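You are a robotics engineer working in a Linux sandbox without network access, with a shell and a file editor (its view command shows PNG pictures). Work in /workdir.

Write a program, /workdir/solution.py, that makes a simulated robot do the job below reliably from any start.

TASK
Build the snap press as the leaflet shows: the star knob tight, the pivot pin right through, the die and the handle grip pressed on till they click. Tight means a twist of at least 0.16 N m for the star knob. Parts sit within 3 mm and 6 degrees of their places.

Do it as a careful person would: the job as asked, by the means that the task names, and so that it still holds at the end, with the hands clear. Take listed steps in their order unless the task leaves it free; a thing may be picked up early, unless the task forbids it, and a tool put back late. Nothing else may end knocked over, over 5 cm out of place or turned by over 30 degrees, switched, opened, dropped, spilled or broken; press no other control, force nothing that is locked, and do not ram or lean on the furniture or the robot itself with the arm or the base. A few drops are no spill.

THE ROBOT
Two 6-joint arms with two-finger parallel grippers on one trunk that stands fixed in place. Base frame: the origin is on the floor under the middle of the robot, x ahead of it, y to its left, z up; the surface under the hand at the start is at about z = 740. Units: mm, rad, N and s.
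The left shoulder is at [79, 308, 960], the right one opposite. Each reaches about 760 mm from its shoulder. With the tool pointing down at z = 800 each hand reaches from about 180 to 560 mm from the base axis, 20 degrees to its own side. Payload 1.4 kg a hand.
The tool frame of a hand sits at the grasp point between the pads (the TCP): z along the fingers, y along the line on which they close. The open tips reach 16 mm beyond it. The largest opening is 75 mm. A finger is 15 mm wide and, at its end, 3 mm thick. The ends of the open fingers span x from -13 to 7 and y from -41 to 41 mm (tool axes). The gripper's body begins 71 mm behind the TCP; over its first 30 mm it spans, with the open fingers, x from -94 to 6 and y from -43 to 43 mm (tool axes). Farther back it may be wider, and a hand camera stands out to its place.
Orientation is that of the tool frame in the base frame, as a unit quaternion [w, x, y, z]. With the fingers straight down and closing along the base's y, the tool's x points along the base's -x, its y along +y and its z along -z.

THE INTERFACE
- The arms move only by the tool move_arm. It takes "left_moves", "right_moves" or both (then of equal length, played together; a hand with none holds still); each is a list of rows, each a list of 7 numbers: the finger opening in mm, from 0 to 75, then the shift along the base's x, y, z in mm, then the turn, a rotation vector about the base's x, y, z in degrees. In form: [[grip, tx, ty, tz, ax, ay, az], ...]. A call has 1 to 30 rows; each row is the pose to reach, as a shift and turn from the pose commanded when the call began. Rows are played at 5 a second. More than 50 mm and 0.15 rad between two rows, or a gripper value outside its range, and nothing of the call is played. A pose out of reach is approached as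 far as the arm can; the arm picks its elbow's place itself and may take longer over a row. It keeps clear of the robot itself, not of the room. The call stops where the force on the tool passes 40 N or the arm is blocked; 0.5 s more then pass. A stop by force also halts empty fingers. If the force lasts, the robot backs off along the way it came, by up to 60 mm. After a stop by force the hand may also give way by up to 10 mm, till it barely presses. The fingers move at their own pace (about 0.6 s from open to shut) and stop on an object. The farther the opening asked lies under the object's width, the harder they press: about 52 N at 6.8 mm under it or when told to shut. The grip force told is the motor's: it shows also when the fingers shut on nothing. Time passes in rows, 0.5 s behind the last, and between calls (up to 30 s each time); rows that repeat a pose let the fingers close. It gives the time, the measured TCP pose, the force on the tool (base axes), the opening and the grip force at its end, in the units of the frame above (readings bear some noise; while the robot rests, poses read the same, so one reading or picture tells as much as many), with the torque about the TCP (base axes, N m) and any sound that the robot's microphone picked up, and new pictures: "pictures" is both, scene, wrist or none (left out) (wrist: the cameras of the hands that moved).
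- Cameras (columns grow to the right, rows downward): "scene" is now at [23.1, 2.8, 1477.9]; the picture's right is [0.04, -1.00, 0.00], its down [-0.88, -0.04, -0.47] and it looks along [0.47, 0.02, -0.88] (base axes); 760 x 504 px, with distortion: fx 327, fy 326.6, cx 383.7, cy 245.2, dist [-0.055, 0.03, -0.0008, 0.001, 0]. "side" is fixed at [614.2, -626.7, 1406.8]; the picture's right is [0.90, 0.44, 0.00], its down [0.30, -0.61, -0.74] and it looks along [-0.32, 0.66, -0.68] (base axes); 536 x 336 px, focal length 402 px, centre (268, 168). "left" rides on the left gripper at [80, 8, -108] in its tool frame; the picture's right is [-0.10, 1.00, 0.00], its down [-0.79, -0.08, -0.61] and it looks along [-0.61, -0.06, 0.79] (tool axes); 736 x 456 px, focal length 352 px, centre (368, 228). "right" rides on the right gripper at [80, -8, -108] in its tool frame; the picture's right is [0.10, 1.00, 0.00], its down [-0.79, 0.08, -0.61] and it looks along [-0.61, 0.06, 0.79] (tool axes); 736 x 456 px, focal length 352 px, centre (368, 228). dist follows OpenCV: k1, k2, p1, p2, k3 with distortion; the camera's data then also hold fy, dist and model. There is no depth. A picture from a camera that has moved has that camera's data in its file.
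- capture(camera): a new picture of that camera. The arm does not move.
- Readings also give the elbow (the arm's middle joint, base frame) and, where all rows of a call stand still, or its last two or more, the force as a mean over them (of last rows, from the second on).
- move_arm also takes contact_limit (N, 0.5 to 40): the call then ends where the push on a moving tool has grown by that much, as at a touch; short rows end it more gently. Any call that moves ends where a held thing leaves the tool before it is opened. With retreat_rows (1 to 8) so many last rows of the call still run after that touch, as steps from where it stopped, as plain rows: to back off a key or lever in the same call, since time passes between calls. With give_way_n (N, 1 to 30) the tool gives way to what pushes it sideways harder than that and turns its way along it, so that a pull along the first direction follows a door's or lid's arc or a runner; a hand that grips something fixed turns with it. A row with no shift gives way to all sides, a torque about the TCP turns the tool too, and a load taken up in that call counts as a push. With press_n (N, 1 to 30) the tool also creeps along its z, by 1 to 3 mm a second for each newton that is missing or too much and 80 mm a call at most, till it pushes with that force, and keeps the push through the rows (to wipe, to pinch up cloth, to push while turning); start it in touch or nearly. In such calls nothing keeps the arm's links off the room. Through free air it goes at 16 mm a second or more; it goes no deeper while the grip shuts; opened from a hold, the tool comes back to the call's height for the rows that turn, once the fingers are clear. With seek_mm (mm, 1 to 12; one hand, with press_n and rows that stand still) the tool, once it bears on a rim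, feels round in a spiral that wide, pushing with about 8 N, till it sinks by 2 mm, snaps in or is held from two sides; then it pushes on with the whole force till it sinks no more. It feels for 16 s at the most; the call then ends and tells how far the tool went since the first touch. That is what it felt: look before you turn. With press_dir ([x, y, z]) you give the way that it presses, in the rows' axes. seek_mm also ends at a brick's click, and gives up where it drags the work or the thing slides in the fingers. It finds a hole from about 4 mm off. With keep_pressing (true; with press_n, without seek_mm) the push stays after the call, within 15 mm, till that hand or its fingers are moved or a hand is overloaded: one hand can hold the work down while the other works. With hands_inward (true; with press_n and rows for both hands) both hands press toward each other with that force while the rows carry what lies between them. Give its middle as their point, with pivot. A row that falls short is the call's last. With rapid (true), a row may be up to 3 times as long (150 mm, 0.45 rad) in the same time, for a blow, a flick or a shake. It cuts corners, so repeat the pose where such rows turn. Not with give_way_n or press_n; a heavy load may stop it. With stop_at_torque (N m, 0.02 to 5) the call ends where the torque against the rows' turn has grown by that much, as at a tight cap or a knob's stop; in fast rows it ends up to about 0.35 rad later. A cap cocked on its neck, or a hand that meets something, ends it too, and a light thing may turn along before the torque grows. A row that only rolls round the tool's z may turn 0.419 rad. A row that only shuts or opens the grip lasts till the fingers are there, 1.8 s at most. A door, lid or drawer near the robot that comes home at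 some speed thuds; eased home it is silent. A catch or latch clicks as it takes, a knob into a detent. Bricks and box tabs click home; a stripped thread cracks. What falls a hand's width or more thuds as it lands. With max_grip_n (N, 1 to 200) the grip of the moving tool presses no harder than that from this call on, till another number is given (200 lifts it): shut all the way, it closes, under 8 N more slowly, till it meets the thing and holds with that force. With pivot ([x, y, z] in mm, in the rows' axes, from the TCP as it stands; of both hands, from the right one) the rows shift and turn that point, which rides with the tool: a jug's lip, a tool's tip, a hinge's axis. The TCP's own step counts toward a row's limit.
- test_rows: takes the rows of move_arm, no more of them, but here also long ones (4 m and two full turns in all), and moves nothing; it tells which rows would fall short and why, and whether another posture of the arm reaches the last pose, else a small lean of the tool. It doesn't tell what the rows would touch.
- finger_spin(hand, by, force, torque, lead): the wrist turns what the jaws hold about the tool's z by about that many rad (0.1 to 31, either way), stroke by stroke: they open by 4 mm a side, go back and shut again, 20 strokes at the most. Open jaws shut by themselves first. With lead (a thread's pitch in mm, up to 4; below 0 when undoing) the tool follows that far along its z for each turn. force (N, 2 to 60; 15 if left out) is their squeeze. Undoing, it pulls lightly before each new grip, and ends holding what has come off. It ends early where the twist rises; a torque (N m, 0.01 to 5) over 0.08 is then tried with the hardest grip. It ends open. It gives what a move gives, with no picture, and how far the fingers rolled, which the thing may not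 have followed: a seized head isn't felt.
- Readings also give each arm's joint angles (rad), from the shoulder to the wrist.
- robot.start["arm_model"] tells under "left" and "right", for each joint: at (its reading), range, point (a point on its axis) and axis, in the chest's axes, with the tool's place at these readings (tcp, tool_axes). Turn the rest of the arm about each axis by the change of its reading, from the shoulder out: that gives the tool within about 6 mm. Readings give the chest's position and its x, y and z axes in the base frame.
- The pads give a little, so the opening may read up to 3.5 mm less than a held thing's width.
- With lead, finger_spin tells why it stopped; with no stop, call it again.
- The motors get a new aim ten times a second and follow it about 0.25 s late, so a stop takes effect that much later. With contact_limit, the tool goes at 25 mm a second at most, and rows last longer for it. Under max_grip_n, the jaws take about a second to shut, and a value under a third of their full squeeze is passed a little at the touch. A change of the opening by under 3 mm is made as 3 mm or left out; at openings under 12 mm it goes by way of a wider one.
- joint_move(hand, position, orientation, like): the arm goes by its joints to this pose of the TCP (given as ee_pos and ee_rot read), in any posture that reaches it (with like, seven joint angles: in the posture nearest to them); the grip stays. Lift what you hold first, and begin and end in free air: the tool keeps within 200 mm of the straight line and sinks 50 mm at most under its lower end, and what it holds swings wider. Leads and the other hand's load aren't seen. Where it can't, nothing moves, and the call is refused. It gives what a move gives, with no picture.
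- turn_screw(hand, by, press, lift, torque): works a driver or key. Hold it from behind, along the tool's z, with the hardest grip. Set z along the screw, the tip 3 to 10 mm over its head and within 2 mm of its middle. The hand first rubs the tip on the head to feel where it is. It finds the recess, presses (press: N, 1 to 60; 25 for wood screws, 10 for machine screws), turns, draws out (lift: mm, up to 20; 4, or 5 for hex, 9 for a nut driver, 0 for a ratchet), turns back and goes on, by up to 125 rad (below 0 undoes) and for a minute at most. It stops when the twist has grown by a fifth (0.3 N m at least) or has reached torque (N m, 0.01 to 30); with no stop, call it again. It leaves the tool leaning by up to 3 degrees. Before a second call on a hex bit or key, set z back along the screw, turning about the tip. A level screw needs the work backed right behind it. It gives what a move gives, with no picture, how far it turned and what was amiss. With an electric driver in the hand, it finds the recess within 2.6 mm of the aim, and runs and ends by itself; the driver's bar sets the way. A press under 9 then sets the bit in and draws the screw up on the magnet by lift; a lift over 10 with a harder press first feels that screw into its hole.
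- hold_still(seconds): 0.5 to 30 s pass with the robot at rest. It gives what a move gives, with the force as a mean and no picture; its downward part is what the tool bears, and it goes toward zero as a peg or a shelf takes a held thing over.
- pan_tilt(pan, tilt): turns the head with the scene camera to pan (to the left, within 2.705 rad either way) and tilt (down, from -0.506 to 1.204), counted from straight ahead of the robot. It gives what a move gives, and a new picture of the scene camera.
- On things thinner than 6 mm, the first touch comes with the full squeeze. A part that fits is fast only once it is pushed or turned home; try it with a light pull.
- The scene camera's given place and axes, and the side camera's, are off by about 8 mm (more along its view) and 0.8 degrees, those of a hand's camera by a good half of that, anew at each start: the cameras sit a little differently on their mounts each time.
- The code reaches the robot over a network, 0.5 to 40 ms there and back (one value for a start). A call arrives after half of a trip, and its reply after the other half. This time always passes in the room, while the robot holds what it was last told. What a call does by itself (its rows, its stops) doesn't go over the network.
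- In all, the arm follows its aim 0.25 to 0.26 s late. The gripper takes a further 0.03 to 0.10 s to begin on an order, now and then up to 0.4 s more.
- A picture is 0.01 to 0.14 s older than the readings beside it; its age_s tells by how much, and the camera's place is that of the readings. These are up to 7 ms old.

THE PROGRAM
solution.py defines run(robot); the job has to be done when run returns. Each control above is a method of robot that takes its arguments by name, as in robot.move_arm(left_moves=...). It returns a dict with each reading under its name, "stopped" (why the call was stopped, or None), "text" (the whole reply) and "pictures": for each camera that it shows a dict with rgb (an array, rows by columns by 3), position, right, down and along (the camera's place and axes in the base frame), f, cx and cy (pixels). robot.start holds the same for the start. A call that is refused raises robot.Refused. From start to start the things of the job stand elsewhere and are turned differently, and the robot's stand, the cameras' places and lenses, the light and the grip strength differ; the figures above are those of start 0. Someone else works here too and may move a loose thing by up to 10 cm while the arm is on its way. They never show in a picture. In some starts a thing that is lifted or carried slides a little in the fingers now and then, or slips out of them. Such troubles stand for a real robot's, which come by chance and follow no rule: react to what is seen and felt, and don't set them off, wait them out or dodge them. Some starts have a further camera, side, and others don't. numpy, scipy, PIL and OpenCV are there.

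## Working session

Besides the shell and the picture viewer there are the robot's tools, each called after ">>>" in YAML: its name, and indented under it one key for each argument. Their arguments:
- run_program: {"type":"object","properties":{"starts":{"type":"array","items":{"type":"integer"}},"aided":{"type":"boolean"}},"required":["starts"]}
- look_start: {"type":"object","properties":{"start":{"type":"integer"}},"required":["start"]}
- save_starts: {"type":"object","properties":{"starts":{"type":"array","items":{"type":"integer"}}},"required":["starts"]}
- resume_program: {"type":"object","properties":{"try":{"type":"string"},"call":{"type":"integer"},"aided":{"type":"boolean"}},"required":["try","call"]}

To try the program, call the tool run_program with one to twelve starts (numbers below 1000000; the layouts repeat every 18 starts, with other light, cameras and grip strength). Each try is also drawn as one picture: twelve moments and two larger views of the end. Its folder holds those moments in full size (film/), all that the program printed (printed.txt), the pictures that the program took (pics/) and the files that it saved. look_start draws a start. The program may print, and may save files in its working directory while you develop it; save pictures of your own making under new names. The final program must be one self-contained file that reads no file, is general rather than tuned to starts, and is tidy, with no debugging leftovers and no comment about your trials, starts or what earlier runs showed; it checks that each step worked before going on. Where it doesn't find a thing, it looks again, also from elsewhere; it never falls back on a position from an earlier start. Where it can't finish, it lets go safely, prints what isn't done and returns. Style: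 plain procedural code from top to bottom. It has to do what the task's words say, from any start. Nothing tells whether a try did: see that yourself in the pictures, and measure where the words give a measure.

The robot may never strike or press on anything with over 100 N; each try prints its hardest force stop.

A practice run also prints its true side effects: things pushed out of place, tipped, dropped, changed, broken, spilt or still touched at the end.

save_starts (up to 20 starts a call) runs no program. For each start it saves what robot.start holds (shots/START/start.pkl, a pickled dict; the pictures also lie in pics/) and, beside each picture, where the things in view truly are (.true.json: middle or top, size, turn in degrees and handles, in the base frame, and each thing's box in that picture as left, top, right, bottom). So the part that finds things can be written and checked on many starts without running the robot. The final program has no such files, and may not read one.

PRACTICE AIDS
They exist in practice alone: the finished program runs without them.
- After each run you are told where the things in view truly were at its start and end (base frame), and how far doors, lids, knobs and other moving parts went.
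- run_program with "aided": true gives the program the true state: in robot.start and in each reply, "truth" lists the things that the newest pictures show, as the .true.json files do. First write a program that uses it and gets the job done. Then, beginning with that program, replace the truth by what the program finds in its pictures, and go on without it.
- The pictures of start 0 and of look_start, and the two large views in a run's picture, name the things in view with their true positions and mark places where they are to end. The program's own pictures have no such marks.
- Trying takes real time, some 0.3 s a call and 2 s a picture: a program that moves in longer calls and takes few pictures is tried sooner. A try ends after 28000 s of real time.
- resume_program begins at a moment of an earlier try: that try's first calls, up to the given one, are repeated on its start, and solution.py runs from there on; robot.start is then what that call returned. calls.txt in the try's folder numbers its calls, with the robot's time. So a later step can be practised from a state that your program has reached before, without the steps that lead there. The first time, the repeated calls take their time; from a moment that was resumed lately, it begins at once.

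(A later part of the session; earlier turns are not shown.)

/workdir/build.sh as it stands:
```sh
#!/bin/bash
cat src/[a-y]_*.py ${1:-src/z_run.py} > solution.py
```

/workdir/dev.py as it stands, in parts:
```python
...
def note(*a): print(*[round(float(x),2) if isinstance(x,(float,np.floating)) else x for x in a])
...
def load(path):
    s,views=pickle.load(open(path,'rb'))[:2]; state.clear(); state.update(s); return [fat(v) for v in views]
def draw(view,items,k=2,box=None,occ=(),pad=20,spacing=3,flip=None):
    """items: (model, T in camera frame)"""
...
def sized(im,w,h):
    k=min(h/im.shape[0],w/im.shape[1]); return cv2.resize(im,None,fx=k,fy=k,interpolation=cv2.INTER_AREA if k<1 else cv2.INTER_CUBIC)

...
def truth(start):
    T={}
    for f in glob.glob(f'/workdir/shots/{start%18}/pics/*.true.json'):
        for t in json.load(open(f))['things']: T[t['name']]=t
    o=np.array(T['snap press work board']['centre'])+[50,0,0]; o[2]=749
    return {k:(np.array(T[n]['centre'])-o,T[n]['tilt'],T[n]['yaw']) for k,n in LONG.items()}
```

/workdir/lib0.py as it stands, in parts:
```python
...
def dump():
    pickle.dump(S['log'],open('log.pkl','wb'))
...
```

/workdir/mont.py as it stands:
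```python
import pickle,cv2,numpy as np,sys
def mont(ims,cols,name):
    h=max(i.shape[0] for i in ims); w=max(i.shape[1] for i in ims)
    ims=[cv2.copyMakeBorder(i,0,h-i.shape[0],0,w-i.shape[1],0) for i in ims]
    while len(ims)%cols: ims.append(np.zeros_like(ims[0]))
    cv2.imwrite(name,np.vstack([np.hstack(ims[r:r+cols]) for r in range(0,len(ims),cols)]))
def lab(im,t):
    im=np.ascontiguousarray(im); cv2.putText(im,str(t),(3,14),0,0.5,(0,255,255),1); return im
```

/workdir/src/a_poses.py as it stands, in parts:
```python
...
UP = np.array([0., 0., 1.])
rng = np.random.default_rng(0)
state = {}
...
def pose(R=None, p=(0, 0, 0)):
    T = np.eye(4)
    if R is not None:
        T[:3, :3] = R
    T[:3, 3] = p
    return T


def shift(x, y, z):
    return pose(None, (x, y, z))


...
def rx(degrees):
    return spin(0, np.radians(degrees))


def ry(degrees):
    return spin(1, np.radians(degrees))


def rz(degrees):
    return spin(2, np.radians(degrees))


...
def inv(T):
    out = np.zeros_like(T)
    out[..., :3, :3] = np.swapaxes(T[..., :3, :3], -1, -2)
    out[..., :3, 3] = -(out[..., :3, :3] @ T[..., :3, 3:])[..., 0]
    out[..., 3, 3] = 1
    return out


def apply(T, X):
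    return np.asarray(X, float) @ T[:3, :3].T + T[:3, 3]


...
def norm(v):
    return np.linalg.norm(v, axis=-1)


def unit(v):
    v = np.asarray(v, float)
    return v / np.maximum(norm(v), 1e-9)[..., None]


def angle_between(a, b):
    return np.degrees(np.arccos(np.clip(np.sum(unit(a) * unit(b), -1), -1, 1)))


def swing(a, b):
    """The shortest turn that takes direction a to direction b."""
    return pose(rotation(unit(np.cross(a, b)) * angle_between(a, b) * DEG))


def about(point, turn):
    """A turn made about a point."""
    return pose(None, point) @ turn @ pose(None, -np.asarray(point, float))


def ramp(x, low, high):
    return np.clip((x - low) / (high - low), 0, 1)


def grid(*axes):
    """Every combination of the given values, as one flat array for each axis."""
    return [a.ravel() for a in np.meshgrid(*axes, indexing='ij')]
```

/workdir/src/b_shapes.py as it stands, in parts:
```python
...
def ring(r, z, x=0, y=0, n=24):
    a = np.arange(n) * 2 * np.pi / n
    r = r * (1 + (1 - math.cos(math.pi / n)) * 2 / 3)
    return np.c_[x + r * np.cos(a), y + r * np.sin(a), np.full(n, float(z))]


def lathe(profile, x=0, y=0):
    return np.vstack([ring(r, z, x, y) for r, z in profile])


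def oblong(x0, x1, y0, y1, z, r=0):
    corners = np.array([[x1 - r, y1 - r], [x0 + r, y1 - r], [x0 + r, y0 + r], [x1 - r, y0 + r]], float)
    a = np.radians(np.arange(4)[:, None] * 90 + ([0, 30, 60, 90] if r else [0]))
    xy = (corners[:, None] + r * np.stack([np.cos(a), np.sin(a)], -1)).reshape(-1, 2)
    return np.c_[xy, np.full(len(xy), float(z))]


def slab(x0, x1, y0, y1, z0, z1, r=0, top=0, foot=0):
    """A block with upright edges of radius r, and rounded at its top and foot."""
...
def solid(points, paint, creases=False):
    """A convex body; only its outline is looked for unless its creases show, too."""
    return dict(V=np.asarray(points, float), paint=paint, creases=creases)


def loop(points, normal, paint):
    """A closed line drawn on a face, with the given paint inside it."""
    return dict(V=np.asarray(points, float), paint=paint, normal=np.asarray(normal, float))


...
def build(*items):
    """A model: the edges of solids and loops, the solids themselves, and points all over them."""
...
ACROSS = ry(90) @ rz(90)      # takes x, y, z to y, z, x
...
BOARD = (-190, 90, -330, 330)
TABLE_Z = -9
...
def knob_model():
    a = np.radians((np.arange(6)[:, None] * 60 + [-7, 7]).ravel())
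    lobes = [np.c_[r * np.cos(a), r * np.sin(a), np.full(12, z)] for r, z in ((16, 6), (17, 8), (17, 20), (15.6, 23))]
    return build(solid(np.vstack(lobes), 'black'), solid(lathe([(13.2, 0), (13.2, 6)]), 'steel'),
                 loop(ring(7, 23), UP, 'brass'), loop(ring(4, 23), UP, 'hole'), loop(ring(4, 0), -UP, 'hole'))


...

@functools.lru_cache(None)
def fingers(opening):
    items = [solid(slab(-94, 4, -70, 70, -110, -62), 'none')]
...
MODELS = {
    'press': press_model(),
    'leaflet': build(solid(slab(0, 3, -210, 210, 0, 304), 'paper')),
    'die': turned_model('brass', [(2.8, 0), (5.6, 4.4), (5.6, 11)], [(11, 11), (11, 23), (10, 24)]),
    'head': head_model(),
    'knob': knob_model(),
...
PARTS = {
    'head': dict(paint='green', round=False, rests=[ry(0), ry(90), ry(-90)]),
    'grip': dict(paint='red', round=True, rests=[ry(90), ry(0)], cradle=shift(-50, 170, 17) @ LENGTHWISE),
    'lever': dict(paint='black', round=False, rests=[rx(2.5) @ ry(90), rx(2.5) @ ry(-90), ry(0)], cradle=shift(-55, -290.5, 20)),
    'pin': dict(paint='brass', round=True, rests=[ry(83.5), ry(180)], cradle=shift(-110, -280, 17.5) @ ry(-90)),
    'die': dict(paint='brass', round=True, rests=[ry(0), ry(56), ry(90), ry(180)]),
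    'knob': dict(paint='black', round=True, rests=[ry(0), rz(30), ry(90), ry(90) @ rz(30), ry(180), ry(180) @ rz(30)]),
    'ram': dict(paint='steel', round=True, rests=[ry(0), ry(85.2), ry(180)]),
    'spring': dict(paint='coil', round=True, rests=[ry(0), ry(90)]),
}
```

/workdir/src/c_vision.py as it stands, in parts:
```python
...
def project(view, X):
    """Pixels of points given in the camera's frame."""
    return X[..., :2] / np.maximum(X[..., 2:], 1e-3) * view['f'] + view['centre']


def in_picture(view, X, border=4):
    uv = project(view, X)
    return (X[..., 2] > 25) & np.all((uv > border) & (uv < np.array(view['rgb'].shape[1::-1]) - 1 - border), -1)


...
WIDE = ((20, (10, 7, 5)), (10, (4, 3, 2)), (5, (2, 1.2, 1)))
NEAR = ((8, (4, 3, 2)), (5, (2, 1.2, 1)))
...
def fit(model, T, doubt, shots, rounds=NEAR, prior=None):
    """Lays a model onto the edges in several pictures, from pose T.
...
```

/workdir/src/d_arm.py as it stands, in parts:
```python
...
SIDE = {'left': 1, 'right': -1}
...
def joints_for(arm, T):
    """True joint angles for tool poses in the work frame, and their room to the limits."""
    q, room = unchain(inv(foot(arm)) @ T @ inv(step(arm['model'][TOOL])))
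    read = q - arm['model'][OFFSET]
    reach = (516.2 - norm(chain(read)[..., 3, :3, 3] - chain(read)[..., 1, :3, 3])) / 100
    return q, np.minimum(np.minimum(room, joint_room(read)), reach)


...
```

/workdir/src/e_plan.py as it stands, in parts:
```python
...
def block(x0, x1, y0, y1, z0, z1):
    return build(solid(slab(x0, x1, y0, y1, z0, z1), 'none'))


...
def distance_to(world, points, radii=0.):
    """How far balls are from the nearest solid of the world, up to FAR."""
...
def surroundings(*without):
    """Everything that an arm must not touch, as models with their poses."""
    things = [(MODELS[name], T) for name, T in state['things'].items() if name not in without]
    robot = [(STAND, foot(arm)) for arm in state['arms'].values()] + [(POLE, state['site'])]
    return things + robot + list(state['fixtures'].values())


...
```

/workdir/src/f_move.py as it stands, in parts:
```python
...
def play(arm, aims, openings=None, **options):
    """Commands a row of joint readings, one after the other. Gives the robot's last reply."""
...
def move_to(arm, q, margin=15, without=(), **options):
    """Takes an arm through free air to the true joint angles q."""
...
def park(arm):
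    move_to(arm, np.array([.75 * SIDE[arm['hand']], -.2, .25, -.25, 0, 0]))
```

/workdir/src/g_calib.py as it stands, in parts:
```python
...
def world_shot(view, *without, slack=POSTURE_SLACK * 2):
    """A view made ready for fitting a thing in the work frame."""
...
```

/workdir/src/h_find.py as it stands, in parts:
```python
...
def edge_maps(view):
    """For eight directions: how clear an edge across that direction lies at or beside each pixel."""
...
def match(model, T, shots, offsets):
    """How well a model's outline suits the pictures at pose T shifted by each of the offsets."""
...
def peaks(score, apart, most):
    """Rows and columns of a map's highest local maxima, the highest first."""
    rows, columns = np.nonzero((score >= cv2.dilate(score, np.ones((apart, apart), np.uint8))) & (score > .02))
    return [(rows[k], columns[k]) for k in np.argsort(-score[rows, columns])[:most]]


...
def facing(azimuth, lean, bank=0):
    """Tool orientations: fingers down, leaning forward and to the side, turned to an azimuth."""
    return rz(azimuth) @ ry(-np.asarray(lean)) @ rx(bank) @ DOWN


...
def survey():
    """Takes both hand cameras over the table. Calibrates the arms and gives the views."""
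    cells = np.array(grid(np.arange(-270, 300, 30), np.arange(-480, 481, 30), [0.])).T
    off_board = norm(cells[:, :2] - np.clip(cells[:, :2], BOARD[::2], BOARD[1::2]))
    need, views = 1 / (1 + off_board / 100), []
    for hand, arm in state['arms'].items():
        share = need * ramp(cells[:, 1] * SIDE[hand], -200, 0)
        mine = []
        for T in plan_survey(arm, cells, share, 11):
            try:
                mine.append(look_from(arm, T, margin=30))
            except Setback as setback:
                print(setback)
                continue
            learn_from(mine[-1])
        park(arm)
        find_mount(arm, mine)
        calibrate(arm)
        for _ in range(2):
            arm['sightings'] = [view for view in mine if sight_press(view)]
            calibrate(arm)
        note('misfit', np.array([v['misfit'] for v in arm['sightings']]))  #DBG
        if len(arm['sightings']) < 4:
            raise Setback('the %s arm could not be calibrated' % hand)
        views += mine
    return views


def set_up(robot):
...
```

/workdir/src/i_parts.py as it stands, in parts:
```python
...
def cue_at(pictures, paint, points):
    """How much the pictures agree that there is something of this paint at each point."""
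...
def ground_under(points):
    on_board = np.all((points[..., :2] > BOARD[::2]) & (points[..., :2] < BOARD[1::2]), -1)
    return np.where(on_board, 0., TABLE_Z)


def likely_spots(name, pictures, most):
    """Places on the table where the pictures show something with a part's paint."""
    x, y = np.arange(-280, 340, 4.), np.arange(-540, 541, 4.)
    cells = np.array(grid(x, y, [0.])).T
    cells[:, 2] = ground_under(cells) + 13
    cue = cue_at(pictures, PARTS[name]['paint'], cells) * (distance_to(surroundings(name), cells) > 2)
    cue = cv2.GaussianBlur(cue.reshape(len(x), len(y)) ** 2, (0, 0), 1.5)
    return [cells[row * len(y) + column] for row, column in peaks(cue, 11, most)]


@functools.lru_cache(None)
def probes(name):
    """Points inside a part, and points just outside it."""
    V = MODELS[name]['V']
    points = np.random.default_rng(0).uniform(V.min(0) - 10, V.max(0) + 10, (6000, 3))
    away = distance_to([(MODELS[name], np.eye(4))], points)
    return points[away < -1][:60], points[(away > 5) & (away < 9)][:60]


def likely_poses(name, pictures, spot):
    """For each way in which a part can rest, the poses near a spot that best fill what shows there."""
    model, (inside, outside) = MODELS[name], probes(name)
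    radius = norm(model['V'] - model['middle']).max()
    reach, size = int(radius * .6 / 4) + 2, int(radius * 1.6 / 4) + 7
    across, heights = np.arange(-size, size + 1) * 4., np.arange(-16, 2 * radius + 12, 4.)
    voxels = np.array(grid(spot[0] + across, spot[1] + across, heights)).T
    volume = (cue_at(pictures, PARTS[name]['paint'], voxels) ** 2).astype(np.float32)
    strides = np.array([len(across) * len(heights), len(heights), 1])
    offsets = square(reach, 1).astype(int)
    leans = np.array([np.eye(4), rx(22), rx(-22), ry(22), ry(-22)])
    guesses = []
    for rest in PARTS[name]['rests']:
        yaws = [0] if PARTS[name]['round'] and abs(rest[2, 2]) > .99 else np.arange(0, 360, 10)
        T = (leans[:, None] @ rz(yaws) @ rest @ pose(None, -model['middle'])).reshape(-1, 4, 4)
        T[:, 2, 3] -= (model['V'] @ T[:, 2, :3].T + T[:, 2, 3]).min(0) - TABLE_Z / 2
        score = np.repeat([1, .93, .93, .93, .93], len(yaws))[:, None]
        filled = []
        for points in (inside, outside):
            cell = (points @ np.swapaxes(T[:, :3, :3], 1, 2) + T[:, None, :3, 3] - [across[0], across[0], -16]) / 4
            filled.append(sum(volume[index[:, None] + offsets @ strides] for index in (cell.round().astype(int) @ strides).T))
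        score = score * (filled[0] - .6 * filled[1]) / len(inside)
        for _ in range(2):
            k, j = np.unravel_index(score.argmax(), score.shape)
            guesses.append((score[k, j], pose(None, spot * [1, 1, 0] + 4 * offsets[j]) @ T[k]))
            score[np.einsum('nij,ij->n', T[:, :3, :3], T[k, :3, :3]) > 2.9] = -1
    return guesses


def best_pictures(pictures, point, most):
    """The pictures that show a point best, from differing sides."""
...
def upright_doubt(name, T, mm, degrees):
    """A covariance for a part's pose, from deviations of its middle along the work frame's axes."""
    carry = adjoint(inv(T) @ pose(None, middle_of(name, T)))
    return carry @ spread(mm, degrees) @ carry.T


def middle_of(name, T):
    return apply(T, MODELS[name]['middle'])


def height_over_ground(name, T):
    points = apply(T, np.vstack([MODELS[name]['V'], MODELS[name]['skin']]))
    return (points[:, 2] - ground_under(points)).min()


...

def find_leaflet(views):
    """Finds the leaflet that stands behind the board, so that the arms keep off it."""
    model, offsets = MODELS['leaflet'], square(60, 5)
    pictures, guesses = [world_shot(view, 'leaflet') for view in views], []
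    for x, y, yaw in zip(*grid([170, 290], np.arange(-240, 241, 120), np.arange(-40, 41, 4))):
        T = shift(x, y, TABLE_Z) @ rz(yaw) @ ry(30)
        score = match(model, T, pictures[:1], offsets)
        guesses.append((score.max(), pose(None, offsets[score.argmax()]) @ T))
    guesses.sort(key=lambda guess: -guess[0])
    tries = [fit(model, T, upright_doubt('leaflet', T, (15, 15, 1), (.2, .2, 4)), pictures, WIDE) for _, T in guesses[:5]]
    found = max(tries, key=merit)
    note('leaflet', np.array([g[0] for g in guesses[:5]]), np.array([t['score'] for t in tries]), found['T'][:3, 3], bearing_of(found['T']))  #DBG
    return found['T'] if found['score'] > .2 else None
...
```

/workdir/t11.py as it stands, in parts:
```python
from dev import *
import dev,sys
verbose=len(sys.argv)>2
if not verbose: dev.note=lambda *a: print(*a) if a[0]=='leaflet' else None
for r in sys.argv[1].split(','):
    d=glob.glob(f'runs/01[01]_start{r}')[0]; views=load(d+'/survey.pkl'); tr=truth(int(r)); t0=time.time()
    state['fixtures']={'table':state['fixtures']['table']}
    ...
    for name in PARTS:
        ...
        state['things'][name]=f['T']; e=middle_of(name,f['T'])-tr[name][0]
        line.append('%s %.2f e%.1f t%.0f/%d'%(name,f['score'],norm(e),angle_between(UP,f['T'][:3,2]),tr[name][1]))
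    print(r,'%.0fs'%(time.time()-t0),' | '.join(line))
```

View /workdir/v/a.png

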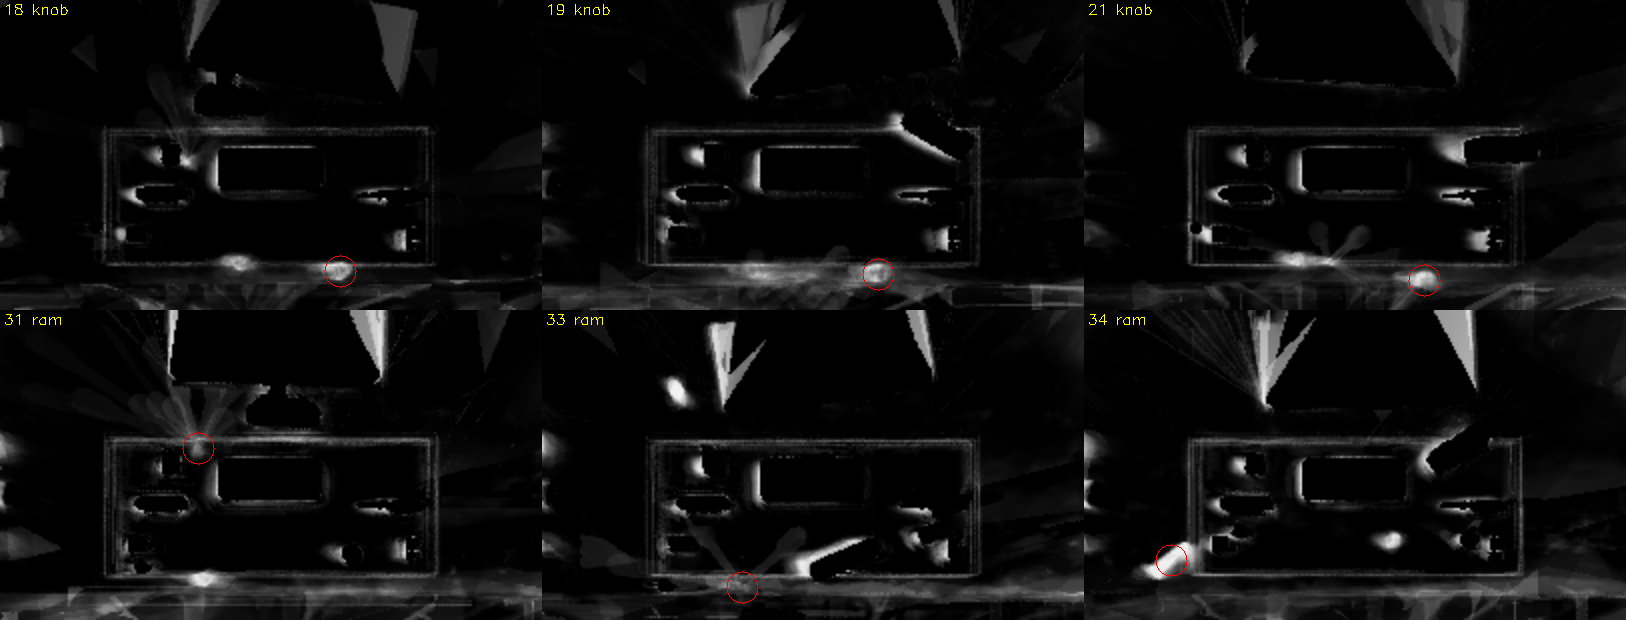

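```bash
cd /workdir && python3 - <<'E'
s=open('src/b_shapes.py').read()
s=s.replace("""    'leaflet': build(solid(slab(0, 3, -210, 210, 0, 304), 'paper')),
""","""    'leaflet': build(solid(slab(1, 170, -210, 210, 0, 304), 'none'),
                     loop(apply(ACROSS, oblong(-210, 210, 0, 304, 0)), (-1, 0, 0), 'paper')),
""")
open('src/b_shapes.py','w').write(s)
s=open('src/i_parts.py').read()
a=s.index('def likely_spots('); b=s.index('@functools.lru_cache(None)\ndef probes')
s=s[:a]+'''def likely_spots(name, pictures, most):
    """Places on the table where the pictures show something with a part's paint."""
    x, y = np.arange(-280, 340, 4.), np.arange(-540, 541, 4.)
    cells, spots = np.array(grid(x, y, [0.])).T, []
    for height in (13, 84) if name == 'ram' else (13,):
        cells[:, 2] = ground_under(cells) + height
        cue = cue_at(pictures, PARTS[name]['paint'], cells) * (distance_to(surroundings(name), cells) > 4)
        cue = cv2.GaussianBlur(cue.reshape(len(x), len(y)) ** 2, (0, 0), 1.5)
        spots += [cells[row * len(y) + column] * [1, 1, 0] for row, column in peaks(cue, 11, most)]
    return spots


'''+s[b:]
s=s.replace("guesses.append((score[k, j], pose(None, spot * [1, 1, 0] + 4 * offsets[j]) @ T[k]))","guesses.append((score[k, j], pose(None, spot + 4 * offsets[j]) @ T[k]))")
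s=s.replace("""        for _ in range(2):
            k, j = np.unravel_index(score.argmax(), score.shape)
            guesses.append((score[k, j], pose(None, spot + 4 * offsets[j]) @ T[k]))
            score[np.einsum('nij,ij->n', T[:, :3, :3], T[k, :3, :3]) > 2.9] = -1
""","""        for rows in (len(yaws), len(T), len(T)):
            k, j = np.unravel_index(score[:rows].argmax(), score.shape)
            guesses.append((score[k, j], pose(None, spot + 4 * offsets[j]) @ T[k]))
            score[np.einsum('nij,ij->n', T[:, :3, :3], T[k, :3, :3]) > 2.9] = -1
""")
a=s.index('def height_over_ground('); b=s.index('def find_leaflet')
s=s[:a]+'''def heights_over_ground(name, T):
    """How far a part is above the board and above the table."""
    points = apply(T, np.vstack([MODELS[name]['V'], MODELS[name]['skin']]))
    ground = ground_under(points)
    return [(points[:, 2] - level)[ground == level].min(initial=np.inf) for level in (0, TABLE_Z)]


def rests_near(name, T):
    """Poses near T in which a part lies flat or leans on the board's edge, each with its doubt in degrees."""
    ups, middle = np.array([rest[2, :3] for rest in PARTS[name]['rests']]), middle_of(name, T)
    if PARTS[name]['round']:
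        ups[:, :2] = unit(T[2, :2]) * norm(ups[:, :2])[:, None]
    up = ups[angle_between(T[2, :3], ups).argmin()]
    flat = about(middle, swing(T[:3, :3] @ up, UP)) @ T
    poses = [(flat, .4)]
    edge = np.abs(middle[[0, 0, 1, 1]] - BOARD).argmin()
    for angle in np.arange(1, 40):
        leaning = about(middle, [ry(-angle), ry(angle), rx(angle), rx(-angle)][edge]) @ flat
        on_board, on_table = heights_over_ground(name, leaning)
        if on_table <= on_board:
            poses += [(leaning, 2.)] * (on_board - on_table < 2)
            break
    heights = [min(heights_over_ground(name, P)) for P, _ in poses]
    return [(shift(0, 0, -h) @ P, degrees) for (P, degrees), h in zip(poses, heights) if abs(h) < 6]


def coils_shown(T, pictures):
    """How well the wire in the pictures runs round the axis of a spring at pose T, from -1 to 1."""
    wall = lathe([(12.5, z) for z in (5, 8, 11, 14)])
    agreement = []
    for picture in pictures:
        view, here = picture['view'], picture['look'] @ T
        X = apply(here, wall)
        shown = in_picture(view, X) & (np.sum(unit(wall * [1, 1, 0]) * unit(inv(here)[:3, 3] - wall), 1) > .35)
        uv = project(view, X[shown])
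        along = project(view, apply(here, wall + np.cross(UP, wall) * .01)[shown]) - uv
        layer = np.round(np.arctan2(along[:, 1], along[:, 0]) * 8 / np.pi).astype(int)
        column, row = uv.round().astype(int).T
        across, lengthwise = (edge_maps(view)[(layer + k) % 8, row, column] / 255 for k in (4, 0))
        agreement += list(across - lengthwise)
    return sum(agreement) / (len(agreement) + 10)


def fit_resting(name, T, pictures, rounds=NEAR):
    """Fits a part that lies about, making use of the ways in which it can rest."""
    def judged(found, likely):
        T = found['T']
        sunk = -distance_to(surroundings(name), apply(T, probes(name)[0])).min()
        likely *= ramp(min(heights_over_ground(name, T)), 25, 9) * ramp(sunk, 6, 2) * ramp(found['count'], 0, 80)
        if name == 'spring':
            likely *= ramp(coils_shown(T, pictures), -.3, .3)
        return dict(found, worth=found['score'] * likely)
    free = fit(MODELS[name], T, upright_doubt(name, T, (8, 8, 4), (8, 8, 10)), pictures, rounds)
    fits = [judged(free, .6 if name == 'spring' else .85)]
    for T, degrees in rests_near(name, free['T']):
        doubt = upright_doubt(name, T, (5, 5, .4 + degrees / 4), (degrees, degrees, 10))
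        fits.append(judged(fit(MODELS[name], T, doubt, pictures, NEAR[1:]), 1))
    return max(fits, key=lambda found: found['worth'])


def search(name, views):
    """Finds a part in some views; gives the best fit, with its worth, or None."""
    model, pictures = MODELS[name], [world_shot(view, name) for view in views]
    if 'cradle' in PARTS[name]:
        T = PARTS[name]['cradle']
        found = fit(model, T, upright_doubt(name, T, (2, 2, .7), 1.5), best_pictures(pictures, middle_of(name, T), 8))
        note('  cradle', name, found['score'])  #DBG
        if found['score'] > .45:
            return dict(found, worth=found['score'] + .15)
    guesses, offsets = [], np.array(grid(*[np.arange(-14, 15, 2)] * 2, [-4.5, 0, 4.5])).T
    for spot in likely_spots(name, pictures, 8):
        poses = likely_poses(name, pictures, spot)
        best = max(poses, key=lambda guess: guess[0])
        chosen = best_pictures(pictures, middle_of(name, best[1]), 6)
        for filled, T in poses:
            if filled > .5 * best[0] > 0:
                score = match(model, T, chosen, offsets)
                guesses.append((score.max() * filled ** .5, pose(None, offsets[score.argmax()]) @ T, chosen))
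    guesses.sort(key=lambda guess: -guess[0])
    fits = [fit_resting(name, T, chosen, WIDE[1:]) for score, T, chosen in guesses[:10] if score > .55 * guesses[0][0]]
    for g, f in zip(guesses, fits): note('  try', name, g[0], middle_of(name, f['T']), f['score'], f['worth'], f['count'], angle_between(UP, f['T'][:3, 2]))  #DBG
    if not fits:
        return None
    T = max(fits, key=lambda found: found['worth'] * found['count'] ** .2)['T']
    return fit_resting(name, T, best_pictures(pictures, middle_of(name, T), 10))


'''+s[b:]
open('src/i_parts.py','w').write(s)
E
sed -i "s/name,f\['score'\]/name,f['worth']/" t11.py
(python3 t11.py 18,19,20,21,23,24 > v/o1.txt &  python3 t11.py 26,27,29,30,31,33,34 > v/o2.txt; wait); cat v/o1.txt v/o2.txt | grep -v leaflet
```

```text
Traceback (most recent call last):
  File "/workdir/t11.py", line 10, in <module>
    f=search(name,views)
  File "/workdir/src/i_parts.py", line 248, in search
    fits = [fit_resting(name, T, chosen, WIDE[1:]) for score, T, chosen in guesses[:10] if score > .55 * guesses[0][0]]
            ~~~~~~~~~~~^^^^^^^^^^^^^^^^^^^^^^^^^^^
  File "/workdir/src/i_parts.py", line 223, in fit_resting
    for T, degrees in rests_near(name, free['T']):
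                      ~~~~~~~~~~^^^^^^^^^^^^^^^^^
  File "/workdir/src/i_parts.py", line 189, in rests_near
    poses += [(leaning, 2.)] * (on_board - on_table < 2)
             ~~~~~~~~~~~~~~~~^~~~~~~~~~~~~~~~~~~~~~~~~~~
TypeError: can't multiply sequence by non-int of type 'numpy.bool'
Traceback (most recent call last):
  File "/workdir/t11.py", line 10, in <module>
    f=search(name,views)
  File "/workdir/src/i_parts.py", line 248, in search
    fits = [fit_resting(name, T, chosen, WIDE[1:]) for score, T, chosen in guesses[:10] if score > .55 * guesses[0][0]]
            ~~~~~~~~~~~^^^^^^^^^^^^^^^^^^^^^^^^^^^
  File "/workdir/src/i_parts.py", line 223, in fit_resting
    for T, degrees in rests_near(name, free['T']):
                      ~~~~~~~~~~^^^^^^^^^^^^^^^^^
  File "/workdir/src/i_parts.py", line 189, in rests_near
    poses += [(leaning, 2.)] * (on_board - on_table < 2)
             ~~~~~~~~~~~~~~~~^~~~~~~~~~~~~~~~~~~~~~~~~~~
TypeError: can't multiply sequence by non-int of type 'numpy.bool'
```

```bash
cd /workdir && python3 - <<'E'
s=open('src/i_parts.py').read()
s=s.replace("""            poses += [(leaning, 2.)] * (on_board - on_table < 2)
""","""            if on_board - on_table < 2:
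                poses.append((leaning, 2.))
""")
open('src/i_parts.py','w').write(s)
E
(python3 t11.py 18,19,20,21,23,24 > v/o1.txt &  python3 t11.py 26,27,29,30,31,33,34 > v/o2.txt; wait); cat v/o1.txt v/o2.txt | grep -v leaflet
```

```text
18 22s head 0.42 e26.4 t90/90 | grip 0.85 e0.6 t90/90 | lever 0.85 e0.5 t0/90 | pin 0.88 e0.7 t91/90 | die 0.60 e0.7 t0/0 | knob 0.45 e1.5 t159/23 | ram 0.69 e0.9 t0/0 | spring 0.67 e1.0 t0/0
19 22s head 0.67 e0.7 t0/0 | grip 0.88 e0.3 t90/90 | lever 0.78 e0.6 t1/90 | pin 0.68 e1.0 t90/90 | die 0.74 e0.7 t0/0 | knob 0.43 e0.3 t0/0 | ram 0.60 e1.2 t0/0 | spring 0.41 e2.9 t0/21
20 19s head 0.63 e1.6 t26/26 | grip 0.90 e0.8 t90/90 | lever 0.87 e0.7 t0/90 | pin 0.76 e1.2 t91/90 | die 0.62 e1.0 t0/0 | knob 0.72 e0.3 t0/0 | ram 0.76 e0.5 t0/0 | spring 0.54 e0.8 t0/0
21 18s head 0.74 e0.8 t0/0 | grip 0.87 e0.6 t90/90 | lever 0.82 e0.6 t0/90 | pin 0.77 e1.2 t91/90 | die 0.71 e1.0 t0/0 | knob 0.38 e254.1 t180/90 | ram 0.64 e1.0 t0/0 | spring 0.32 e252.0 t90/0
23 19s head 0.64 e0.7 t0/0 | grip 0.87 e0.6 t90/90 | lever 0.87 e0.8 t0/90 | pin 0.68 e1.0 t90/90 | die 0.65 e0.8 t0/0 | knob 0.64 e0.5 t0/0 | ram 0.67 e0.7 t0/0 | spring 0.43 e0.9 t0/0
24 15s head 0.63 e1.0 t5/5 | grip 0.87 e0.2 t90/90 | lever 0.75 e1.1 t2/90 | pin 0.69 e1.2 t90/90 | die 0.43 e0.6 t56/57 | knob 0.65 e0.4 t0/0 | ram 0.67 e0.6 t0/0 | spring 0.40 e3.6 t90/0
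26 23s head 0.66 e0.6 t0/0 | grip 0.88 e0.5 t90/90 | lever 0.90 e0.6 t1/90 | pin 0.77 e1.1 t91/90 | die 0.67 e0.9 t0/0 | knob 0.70 e0.4 t0/0 | ram 0.69 e0.7 t0/0 | spring 0.67 e1.5 t23/21
27 23s head 0.52 e1.4 t16/16 | grip 0.91 e0.4 t90/90 | lever 0.80 e0.7 t1/90 | pin 0.79 e0.7 t90/90 | die 0.69 e0.6 t0/0 | knob 0.69 e0.4 t0/0 | ram 0.72 e0.7 t0/0 | spring 0.53 e0.7 t0/0
29 15s head 0.55 e1.0 t0/0 | grip 0.82 e0.5 t90/90 | lever 0.85 e0.2 t0/90 | pin 0.75 e0.7 t90/90 | die 0.64 e0.5 t0/0 | knob 0.66 e0.4 t0/0 | ram 0.58 e0.5 t0/0 | spring 0.62 e1.5 t26/25
30 17s head 0.64 e1.0 t0/0 | grip 0.90 e0.4 t90/90 | lever 0.82 e0.6 t1/90 | pin 0.75 e1.1 t91/90 | die 0.65 e0.7 t0/0 | knob 0.64 e0.3 t0/0 | ram 0.67 e0.6 t85/85 | spring 0.53 e402.9 t0/0
31 15s head 0.67 e1.5 t90/90 | grip 0.90 e0.4 t90/90 | lever 0.72 e1.0 t1/90 | pin 0.74 e1.2 t91/90 | die 0.73 e0.5 t0/0 | knob 0.69 e0.3 t0/0 | ram 0.57 e0.4 t1/0 | spring 0.51 e0.5 t31/28
33 17s head 0.72 e1.1 t0/0 | grip 0.90 e0.4 t90/90 | lever 0.94 e0.7 t1/90 | pin 0.88 e0.6 t90/90 | die 0.64 e0.5 t0/0 | knob 0.70 e0.4 t0/0 | ram 0.66 e0.9 t0/0 | spring 0.41 e1.9 t0/0
34 17s head 0.72 e0.8 t0/0 | grip 0.95 e0.4 t90/90 | lever 0.82 e0.5 t0/90 | pin 0.75 e0.5 t90/90 | die 0.64 e0.4 t90/90 | knob 0.73 e0.4 t0/0 | ram 0.52 e3.6 t85/85 | spring 0.56 e1.1 t0/0
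```

```bash
cd /workdir && cat > t12.py <<'E'
from dev import *
import dev,sys
ims=[]
for a in sys.argv[1:]:
    r,name=a.split(':'); r=int(r)
    d=sorted(glob.glob(f'runs/*_start{r}/survey.pkl'))[-1]; views=load(d); tr=truth(int(r))
    state['fixtures']={'table':state['fixtures']['table']}; state['things']={'press':np.eye(4)}
    dev.note=lambda *a:None
    state['things']['leaflet']=find_leaflet(views[:1])
    for n in PARTS:
        if n==name: break
        f=search(n,views)
        if f: state['things'][n]=f['T']
    dev.note=note; print(r,name,tr[name]); f=search(name,views)
    pictures=[world_shot(v,name) for v in views]
    T=f['T'] if norm(middle_of(name,f['T'])-tr[name][0])<30 else pose(None,tr[name][0]-MODELS[name]['middle'])
    ch=best_pictures(pictures,tr[name][0],8)
    ims+=([sized(draw(p['view'],[(MODELS[name],p['look']@T)],6,'auto',p['others'],8),220,220) for p in ch]+[np.zeros((9,9,3),np.uint8)]*8)[:8]
mont(ims,8,'v/a.png')
E
python3 t12.py 18:knob 21:knob 19:spring 24:spring 30:spring 33:spring
```

```text
18 knob (array([-203., -137.,    7.]), 23, -174.0)
  try knob 0.25 [-189.06   59.79    6.98] 0.44 0.37 320 165.37
  try knob 0.25 [-189.24   59.73   10.82] 0.38 0.38 324 179.88
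  try knob 0.24 [-192.4    59.48    5.5 ] 0.4 0.34 321 162.69
  try knob 0.24 [-187.85   59.77    7.49] 0.43 0.36 311 159.82
  try knob 0.23 [-203.93 -136.94    7.86] 0.44 0.44 305 159.86
  try knob 0.22 [-203.9  -137.01    7.54] 0.43 0.43 295 161.78
  try knob 0.22 [-204.01 -136.94    7.89] 0.43 0.43 307 158.68
  try knob 0.22 [-203.88 -136.99    7.61] 0.43 0.43 297 162.18
  try knob 0.22 [-190.12   57.5    10.88] 0.42 0.42 320 179.86
  try knob 0.22 [-188.18   58.02    4.15] 0.4 0.34 315 158.2
21 knob (array([-221., -138.,    7.]), 90, -76.0)
  try knob 0.25 [-179.97  113.47    8.46] 0.4 0.34 227 149.52
  try knob 0.24 [-179.97  113.81    4.84] 0.41 0.34 229 171.38
  try knob 0.24 [-179.93  113.41    3.3 ] 0.38 0.33 227 175.54
  try knob 0.23 [-179.26  112.48   10.75] 0.39 0.39 236 179.93
  try knob 0.22 [-180.23  111.97    4.79] 0.38 0.33 227 168.45
  try knob 0.22 [-222.17 -139.01    6.32] 0.28 0.28 274 89.81
  try knob 0.22 [-223.16 -137.19    3.22] 0.28 0.28 285 179.78
  try knob 0.21 [-223.9  -137.44    3.23] 0.31 0.31 289 179.82
  try knob 0.21 [-180.72  114.27    4.4 ] 0.42 0.35 229 169.5
  try knob 0.2 [-224.24 -137.04    2.95] 0.3 0.3 284 179.84
19 spring (array([-204.,  110.,    5.]), 21, 146.0)
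  try spring 0.54 [-203.84  109.94    4.85] 0.66 0.66 152 22.03
  try spring 0.53 [-204.15  109.19    4.23] 0.53 0.37 150 90.0
  try spring 0.51 [-204.03  109.86    4.58] 0.64 0.64 152 23.03
  try spring 0.5 [-203.8   109.52    4.95] 0.55 0.19 151 90.04
  try spring 0.49 [-204.28  109.48    4.66] 0.54 0.4 151 94.71
  try spring 0.4 [-204.88  109.13    1.55] 0.54 0.54 153 0.03
  try spring 0.3 [ 236.35 -276.16    7.13] 0.57 0.0 36 92.51
24 spring (array([-130.,  396.,    1.]), 0, 23.0)
  try spring 0.6 [-129.14  396.99    0.7 ] 0.74 0.28 104 0.04
  try spring 0.48 [-130.62  394.74    4.3 ] 0.55 0.35 105 90.0
  try spring 0.48 [-130.92  394.26    4.48] 0.51 0.26 103 90.02
  try spring 0.45 [-130.72  394.      4.31] 0.56 0.39 102 89.97
  try spring 0.44 [-129.23  396.51    0.74] 0.73 0.27 104 0.04
  try spring 0.43 [-129.1   396.9     0.71] 0.74 0.27 103 0.06
  try spring 0.35 [ 68.16 569.2    5.13] 0.44 0.09 82 90.0
  try spring 0.34 [ 68.32 570.52   5.11] 0.43 0.05 82 89.98
30 spring (array([-134.,  226.,   10.]), 0, -105.0)
  try spring 0.54 [-133.48  226.65    9.75] 0.6 0.36 148 0.01
  try spring 0.49 [-134.5   227.81   13.81] 0.41 0.22 146 90.0
  try spring 0.48 [-134.29  227.59   13.72] 0.45 0.21 146 89.96
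  try spring 0.47 [-134.07  227.59   13.66] 0.42 0.23 146 90.04
  try spring 0.46 [-133.44  226.63    9.75] 0.59 0.36 148 0.01
  try spring 0.44 [-133.44  226.66    9.75] 0.6 0.37 148 0.02
  try spring 0.44 [ 67.33 570.52   5.18] 0.51 0.15 80 90.0
  try spring 0.43 [ 67.44 568.92   5.26] 0.53 0.22 80 89.99
  try spring 0.42 [ 68.5  567.81   5.24] 0.53 0.06 78 89.99
  try spring 0.4 [ 70.74 573.16   1.28] 0.51 0.5 78 0.03
33 spring (array([176., 273.,   1.]), 0, -3.0)
  try spring 0.68 [177.68 272.91   1.08] 0.76 0.58 107 0.11
  try spring 0.58 [174.8  272.36   4.36] 0.57 0.21 105 89.99
  try spring 0.56 [174.93 272.19   4.53] 0.6 0.26 104 89.96
  try spring 0.53 [174.02 272.75   4.52] 0.63 0.28 105 90.01
  try spring 0.49 [177.34 273.09   1.1 ] 0.75 0.57 107 0.1
  try spring 0.49 [177.69 273.15   1.06] 0.72 0.56 107 0.09
  try spring 0.48 [ 69.56 567.01   5.07] 0.6 0.37 79 90.01
  try spring 0.48 [ 68.98 566.16   5.13] 0.56 0.28 80 90.02
  try spring 0.45 [ 71.75 570.44   1.35] 0.53 0.44 80 0.0
  try spring 0.44 [ 69.76 569.85   4.99] 0.57 0.45 82 90.01
```

View /workdir/v/a.png

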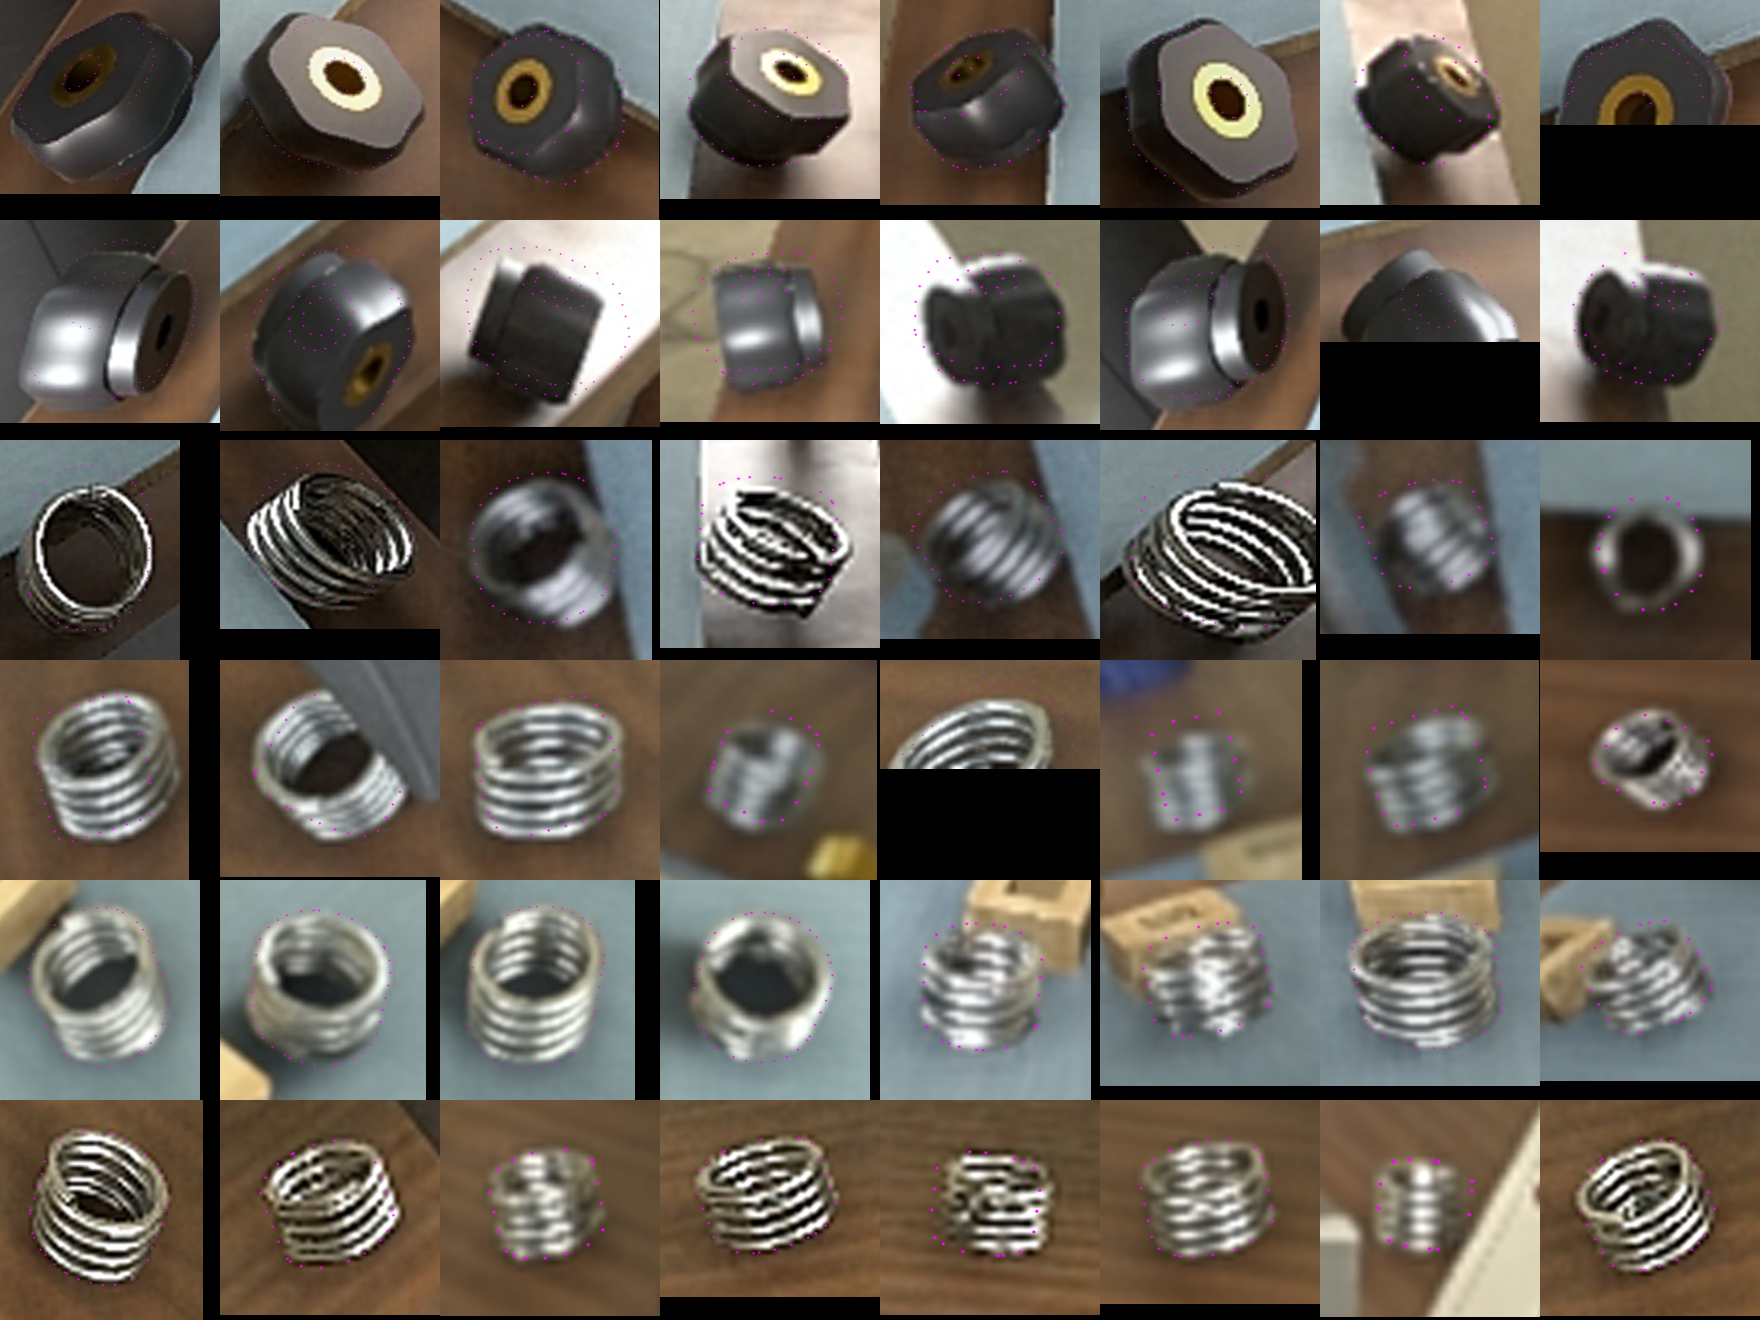

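```bash
cd /workdir && python3 - <<'E'
s=open('src/b_shapes.py').read()
s=s.replace("loop(ring(7, 23), UP, 'brass')","loop(ring(7, 23), UP, 'any')")
s=s.replace("""    'knob': dict(paint='black', round=True, rests=[ry(0), rz(30), ry(90), ry(90) @ rz(30), ry(180), ry(180) @ rz(30)]),
""","")
s=s.replace("""    'spring': dict(paint='coil', round=True, rests=[ry(0), ry(90)]),
""","""    'spring': dict(paint='coil', round=True, rests=[ry(0), ry(90)]),
    'knob': dict(paint='black', round=True, rests=[ry(0), rz(30), ry(90), ry(90) @ rz(30), ry(180)]),
""")
open('src/b_shapes.py','w').write(s)
s=open('src/i_parts.py').read()
a=s.index('def coils_shown('); b=s.index('def fit_resting')
s=s[:a]+s[b:]
s=s.replace("""        if name == 'spring':
            likely *= ramp(coils_shown(T, pictures), -.3, .3)
        return""","""        likely *= .7 + .3 * ramp(off_board(middle_of(name, T)), 230, 130)
        return""")
s=s.replace("""    for T, degrees in rests_near(name, free['T']):
""","""    for T, degrees in rests_near(name, free['T']) + rests_near(name, T) * (name == 'spring'):
""")
s=s.replace("""def likely_spots(""","""def off_board(points):
    return norm(points[..., :2] - np.clip(points[..., :2], BOARD[::2], BOARD[1::2]))


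def likely_spots(""")
s=s.replace("""            if filled > .5 * best[0] > 0:
                score = match(model, T, chosen, offsets)
                guesses.append((score.max() * filled ** .5, pose(None, offsets[score.argmax()]) @ T, chosen))
    guesses.sort(key=lambda guess: -guess[0])
    fits = [fit_resting(name, T, chosen, WIDE[1:]) for score, T, chosen in guesses[:10] if score > .55 * guesses[0][0]]
""","""            for turned in [T, T @ twin] * bool(filled > .5 * best[0] > 0):
                score = match(model, turned, chosen, offsets)
                guesses.append((score.max() * filled ** .5, pose(None, offsets[score.argmax()]) @ turned, chosen))
    guesses.sort(key=lambda guess: -guess[0])
    fits, tried = [], []
    for score, T, chosen in guesses:
        crowd = [P for P in tried if norm(middle_of(name, P) - middle_of(name, T)) < 30]
        known = any(angle_between(P[:3, 2], T[:3, 2]) < 5 and angle_between(P[:3, 0], T[:3, 0]) < 5 for P in crowd)
        if len(tried) < 12 and len(crowd) < 6 and not known and score > .55 * guesses[0][0]:
            tried.append(T)
            fits.append(fit_resting(name, T, chosen, WIDE[1:]))
""")
s=s.replace("""    for spot in likely_spots(name, pictures, 8):
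""","""    twin = about((0, 55, 0), rz(180)) if name == 'head' else about(model['middle'], rx(180))
    for spot in likely_spots(name, pictures, 8):
""")
s=s.replace("for g, f in zip(guesses, fits): note('  try', name, g[0],","for f in fits: note('  try', name,")
open('src/i_parts.py','w').write(s)
s=open('src/h_find.py').read()
s=s.replace("""    off_board = norm(cells[:, :2] - np.clip(cells[:, :2], BOARD[::2], BOARD[1::2]))
    need, views = 1 / (1 + off_board / 100), []""","""    need, views = 1 / (1 + off_board(cells) / 100), []""")
open('src/h_find.py','w').write(s)
E
(python3 t11.py 18,19,20,21,23,24 > v/o1.txt &  python3 t11.py 26,27,29,30,31,33,34 > v/o2.txt; wait); cat v/o1.txt v/o2.txt | grep -v leaflet | sed 's/grip.*pin[^|]*|//'
```

```text
18 20s head 0.72 e1.4 t90/90 |  die 0.60 e0.7 t0/0 | ram 0.69 e0.9 t0/0 | spring 0.68 e1.2 t0/0 | knob 0.62 e0.5 t23/23
19 23s head 0.67 e0.7 t0/0 |  die 0.74 e0.7 t0/0 | ram 0.60 e1.2 t0/0 | spring 0.64 e0.6 t22/21 | knob 0.50 e0.4 t0/0
20 21s head 0.63 e1.6 t26/26 |  die 0.63 e1.0 t0/0 | ram 0.76 e0.5 t0/0 | spring 0.75 e1.1 t0/0 | knob 0.73 e0.3 t0/0
21 23s head 0.74 e0.8 t0/0 |  die 0.71 e1.0 t0/0 | ram 0.64 e1.1 t0/0 | spring 0.66 e1.0 t0/0 | knob 0.54 e0.4 t90/90
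23 20s head 0.64 e0.7 t0/0 |  die 0.65 e0.8 t0/0 | ram 0.67 e0.7 t0/0 | spring 0.63 e0.7 t0/0 | knob 0.67 e0.5 t0/0
24 16s head 0.63 e1.0 t5/5 |  die 0.43 e0.6 t56/57 | ram 0.67 e0.6 t0/0 | spring 0.75 e1.2 t0/0 | knob 0.68 e0.4 t0/0
26 21s head 0.66 e0.6 t0/0 |  die 0.69 e0.8 t0/0 | ram 0.69 e0.8 t0/0 | spring 0.69 e1.5 t23/21 | knob 0.72 e0.4 t0/0
27 24s head 0.52 e1.4 t16/16 |  die 0.69 e0.6 t0/0 | ram 0.72 e0.7 t0/0 | spring 0.72 e0.7 t0/0 | knob 0.71 e0.4 t0/0
29 17s head 0.55 e1.0 t0/0 |  die 0.64 e0.5 t0/0 | ram 0.58 e0.5 t0/0 | spring 0.62 e1.5 t25/25 | knob 0.70 e0.4 t0/0
30 19s head 0.64 e1.0 t0/0 |  die 0.69 e0.7 t0/0 | ram 0.67 e0.6 t85/85 | spring 0.59 e1.0 t0/0 | knob 0.65 e0.3 t0/0
31 18s head 0.67 e1.5 t90/90 |  die 0.73 e0.5 t0/0 | ram 0.57 e0.4 t1/0 | spring 0.62 e0.5 t31/28 | knob 0.70 e0.3 t0/0
33 18s head 0.72 e1.1 t0/0 |  die 0.63 e0.4 t0/0 | ram 0.66 e0.9 t0/0 | spring 0.73 e1.9 t0/0 | knob 0.72 e0.4 t0/0
34 18s head 0.72 e0.8 t0/0 |  die 0.64 e0.4 t90/90 | ram 0.52 e3.6 t85/85 | spring 0.60 e1.0 t0/0 | knob 0.74 e0.4 t0/0
```

```bash
cd /workdir
cat > body.py <<'E'

def run(robot):
    set_up(robot)
    state['fixtures']['unseen'] = block(200, 2000, -2000, 2000, 0, 140), np.eye(4)
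    for arm in state['arms'].values():
        park(arm)
    out = {}
    for hand in ('right', 'left'):
        arm = state['arms'][hand]
        T = pose(None, (470, -60 * -SIDE[hand], 190)) @ facing(-20 * SIDE[hand], 35)
        q, room = joints_for(arm, T)
        move_to(arm, q)
        q0 = arm['aim'].copy()
        stairs = []
        for d in list(range(0, 20)) + list(range(20, -20, -1)) + list(range(-20, 1)):
            play(arm, [q0 + d * .0015]); stairs.append((d * .0015, arm['read'] - q0))
        trials = []
        for k in range(24):
            goal = q0 + rng.normal(0, .01, 6)
            mode = k % 3
            errs = []
            if mode == 0:
                play(arm, [goal] * 2); errs.append(arm['read'] - goal)
                for _ in range(4):
                    play(arm, [arm['aim'] + goal - arm['read']] * 2); errs.append(arm['read'] - goal)
            else:
                amps = [14, -11, 9, -7, 6, -5, 4, -3, 0] if mode == 1 else [16, 16, -12, -12, 9, 9, -7, -7, 5, 5, -4, -4, 0]
                aim = goal
                for _ in range(3):
                    play(arm, [aim + a * .001 for a in amps]); errs.append(arm['read'] - goal)
                    aim = aim + goal - arm['read']
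            trials.append((mode, errs))
        out[hand] = stairs, trials
        park(arm)
    pickle.dump(out, open('servo.pkl', 'wb'))
E
./build.sh body.py
```

```text
(no output)
```

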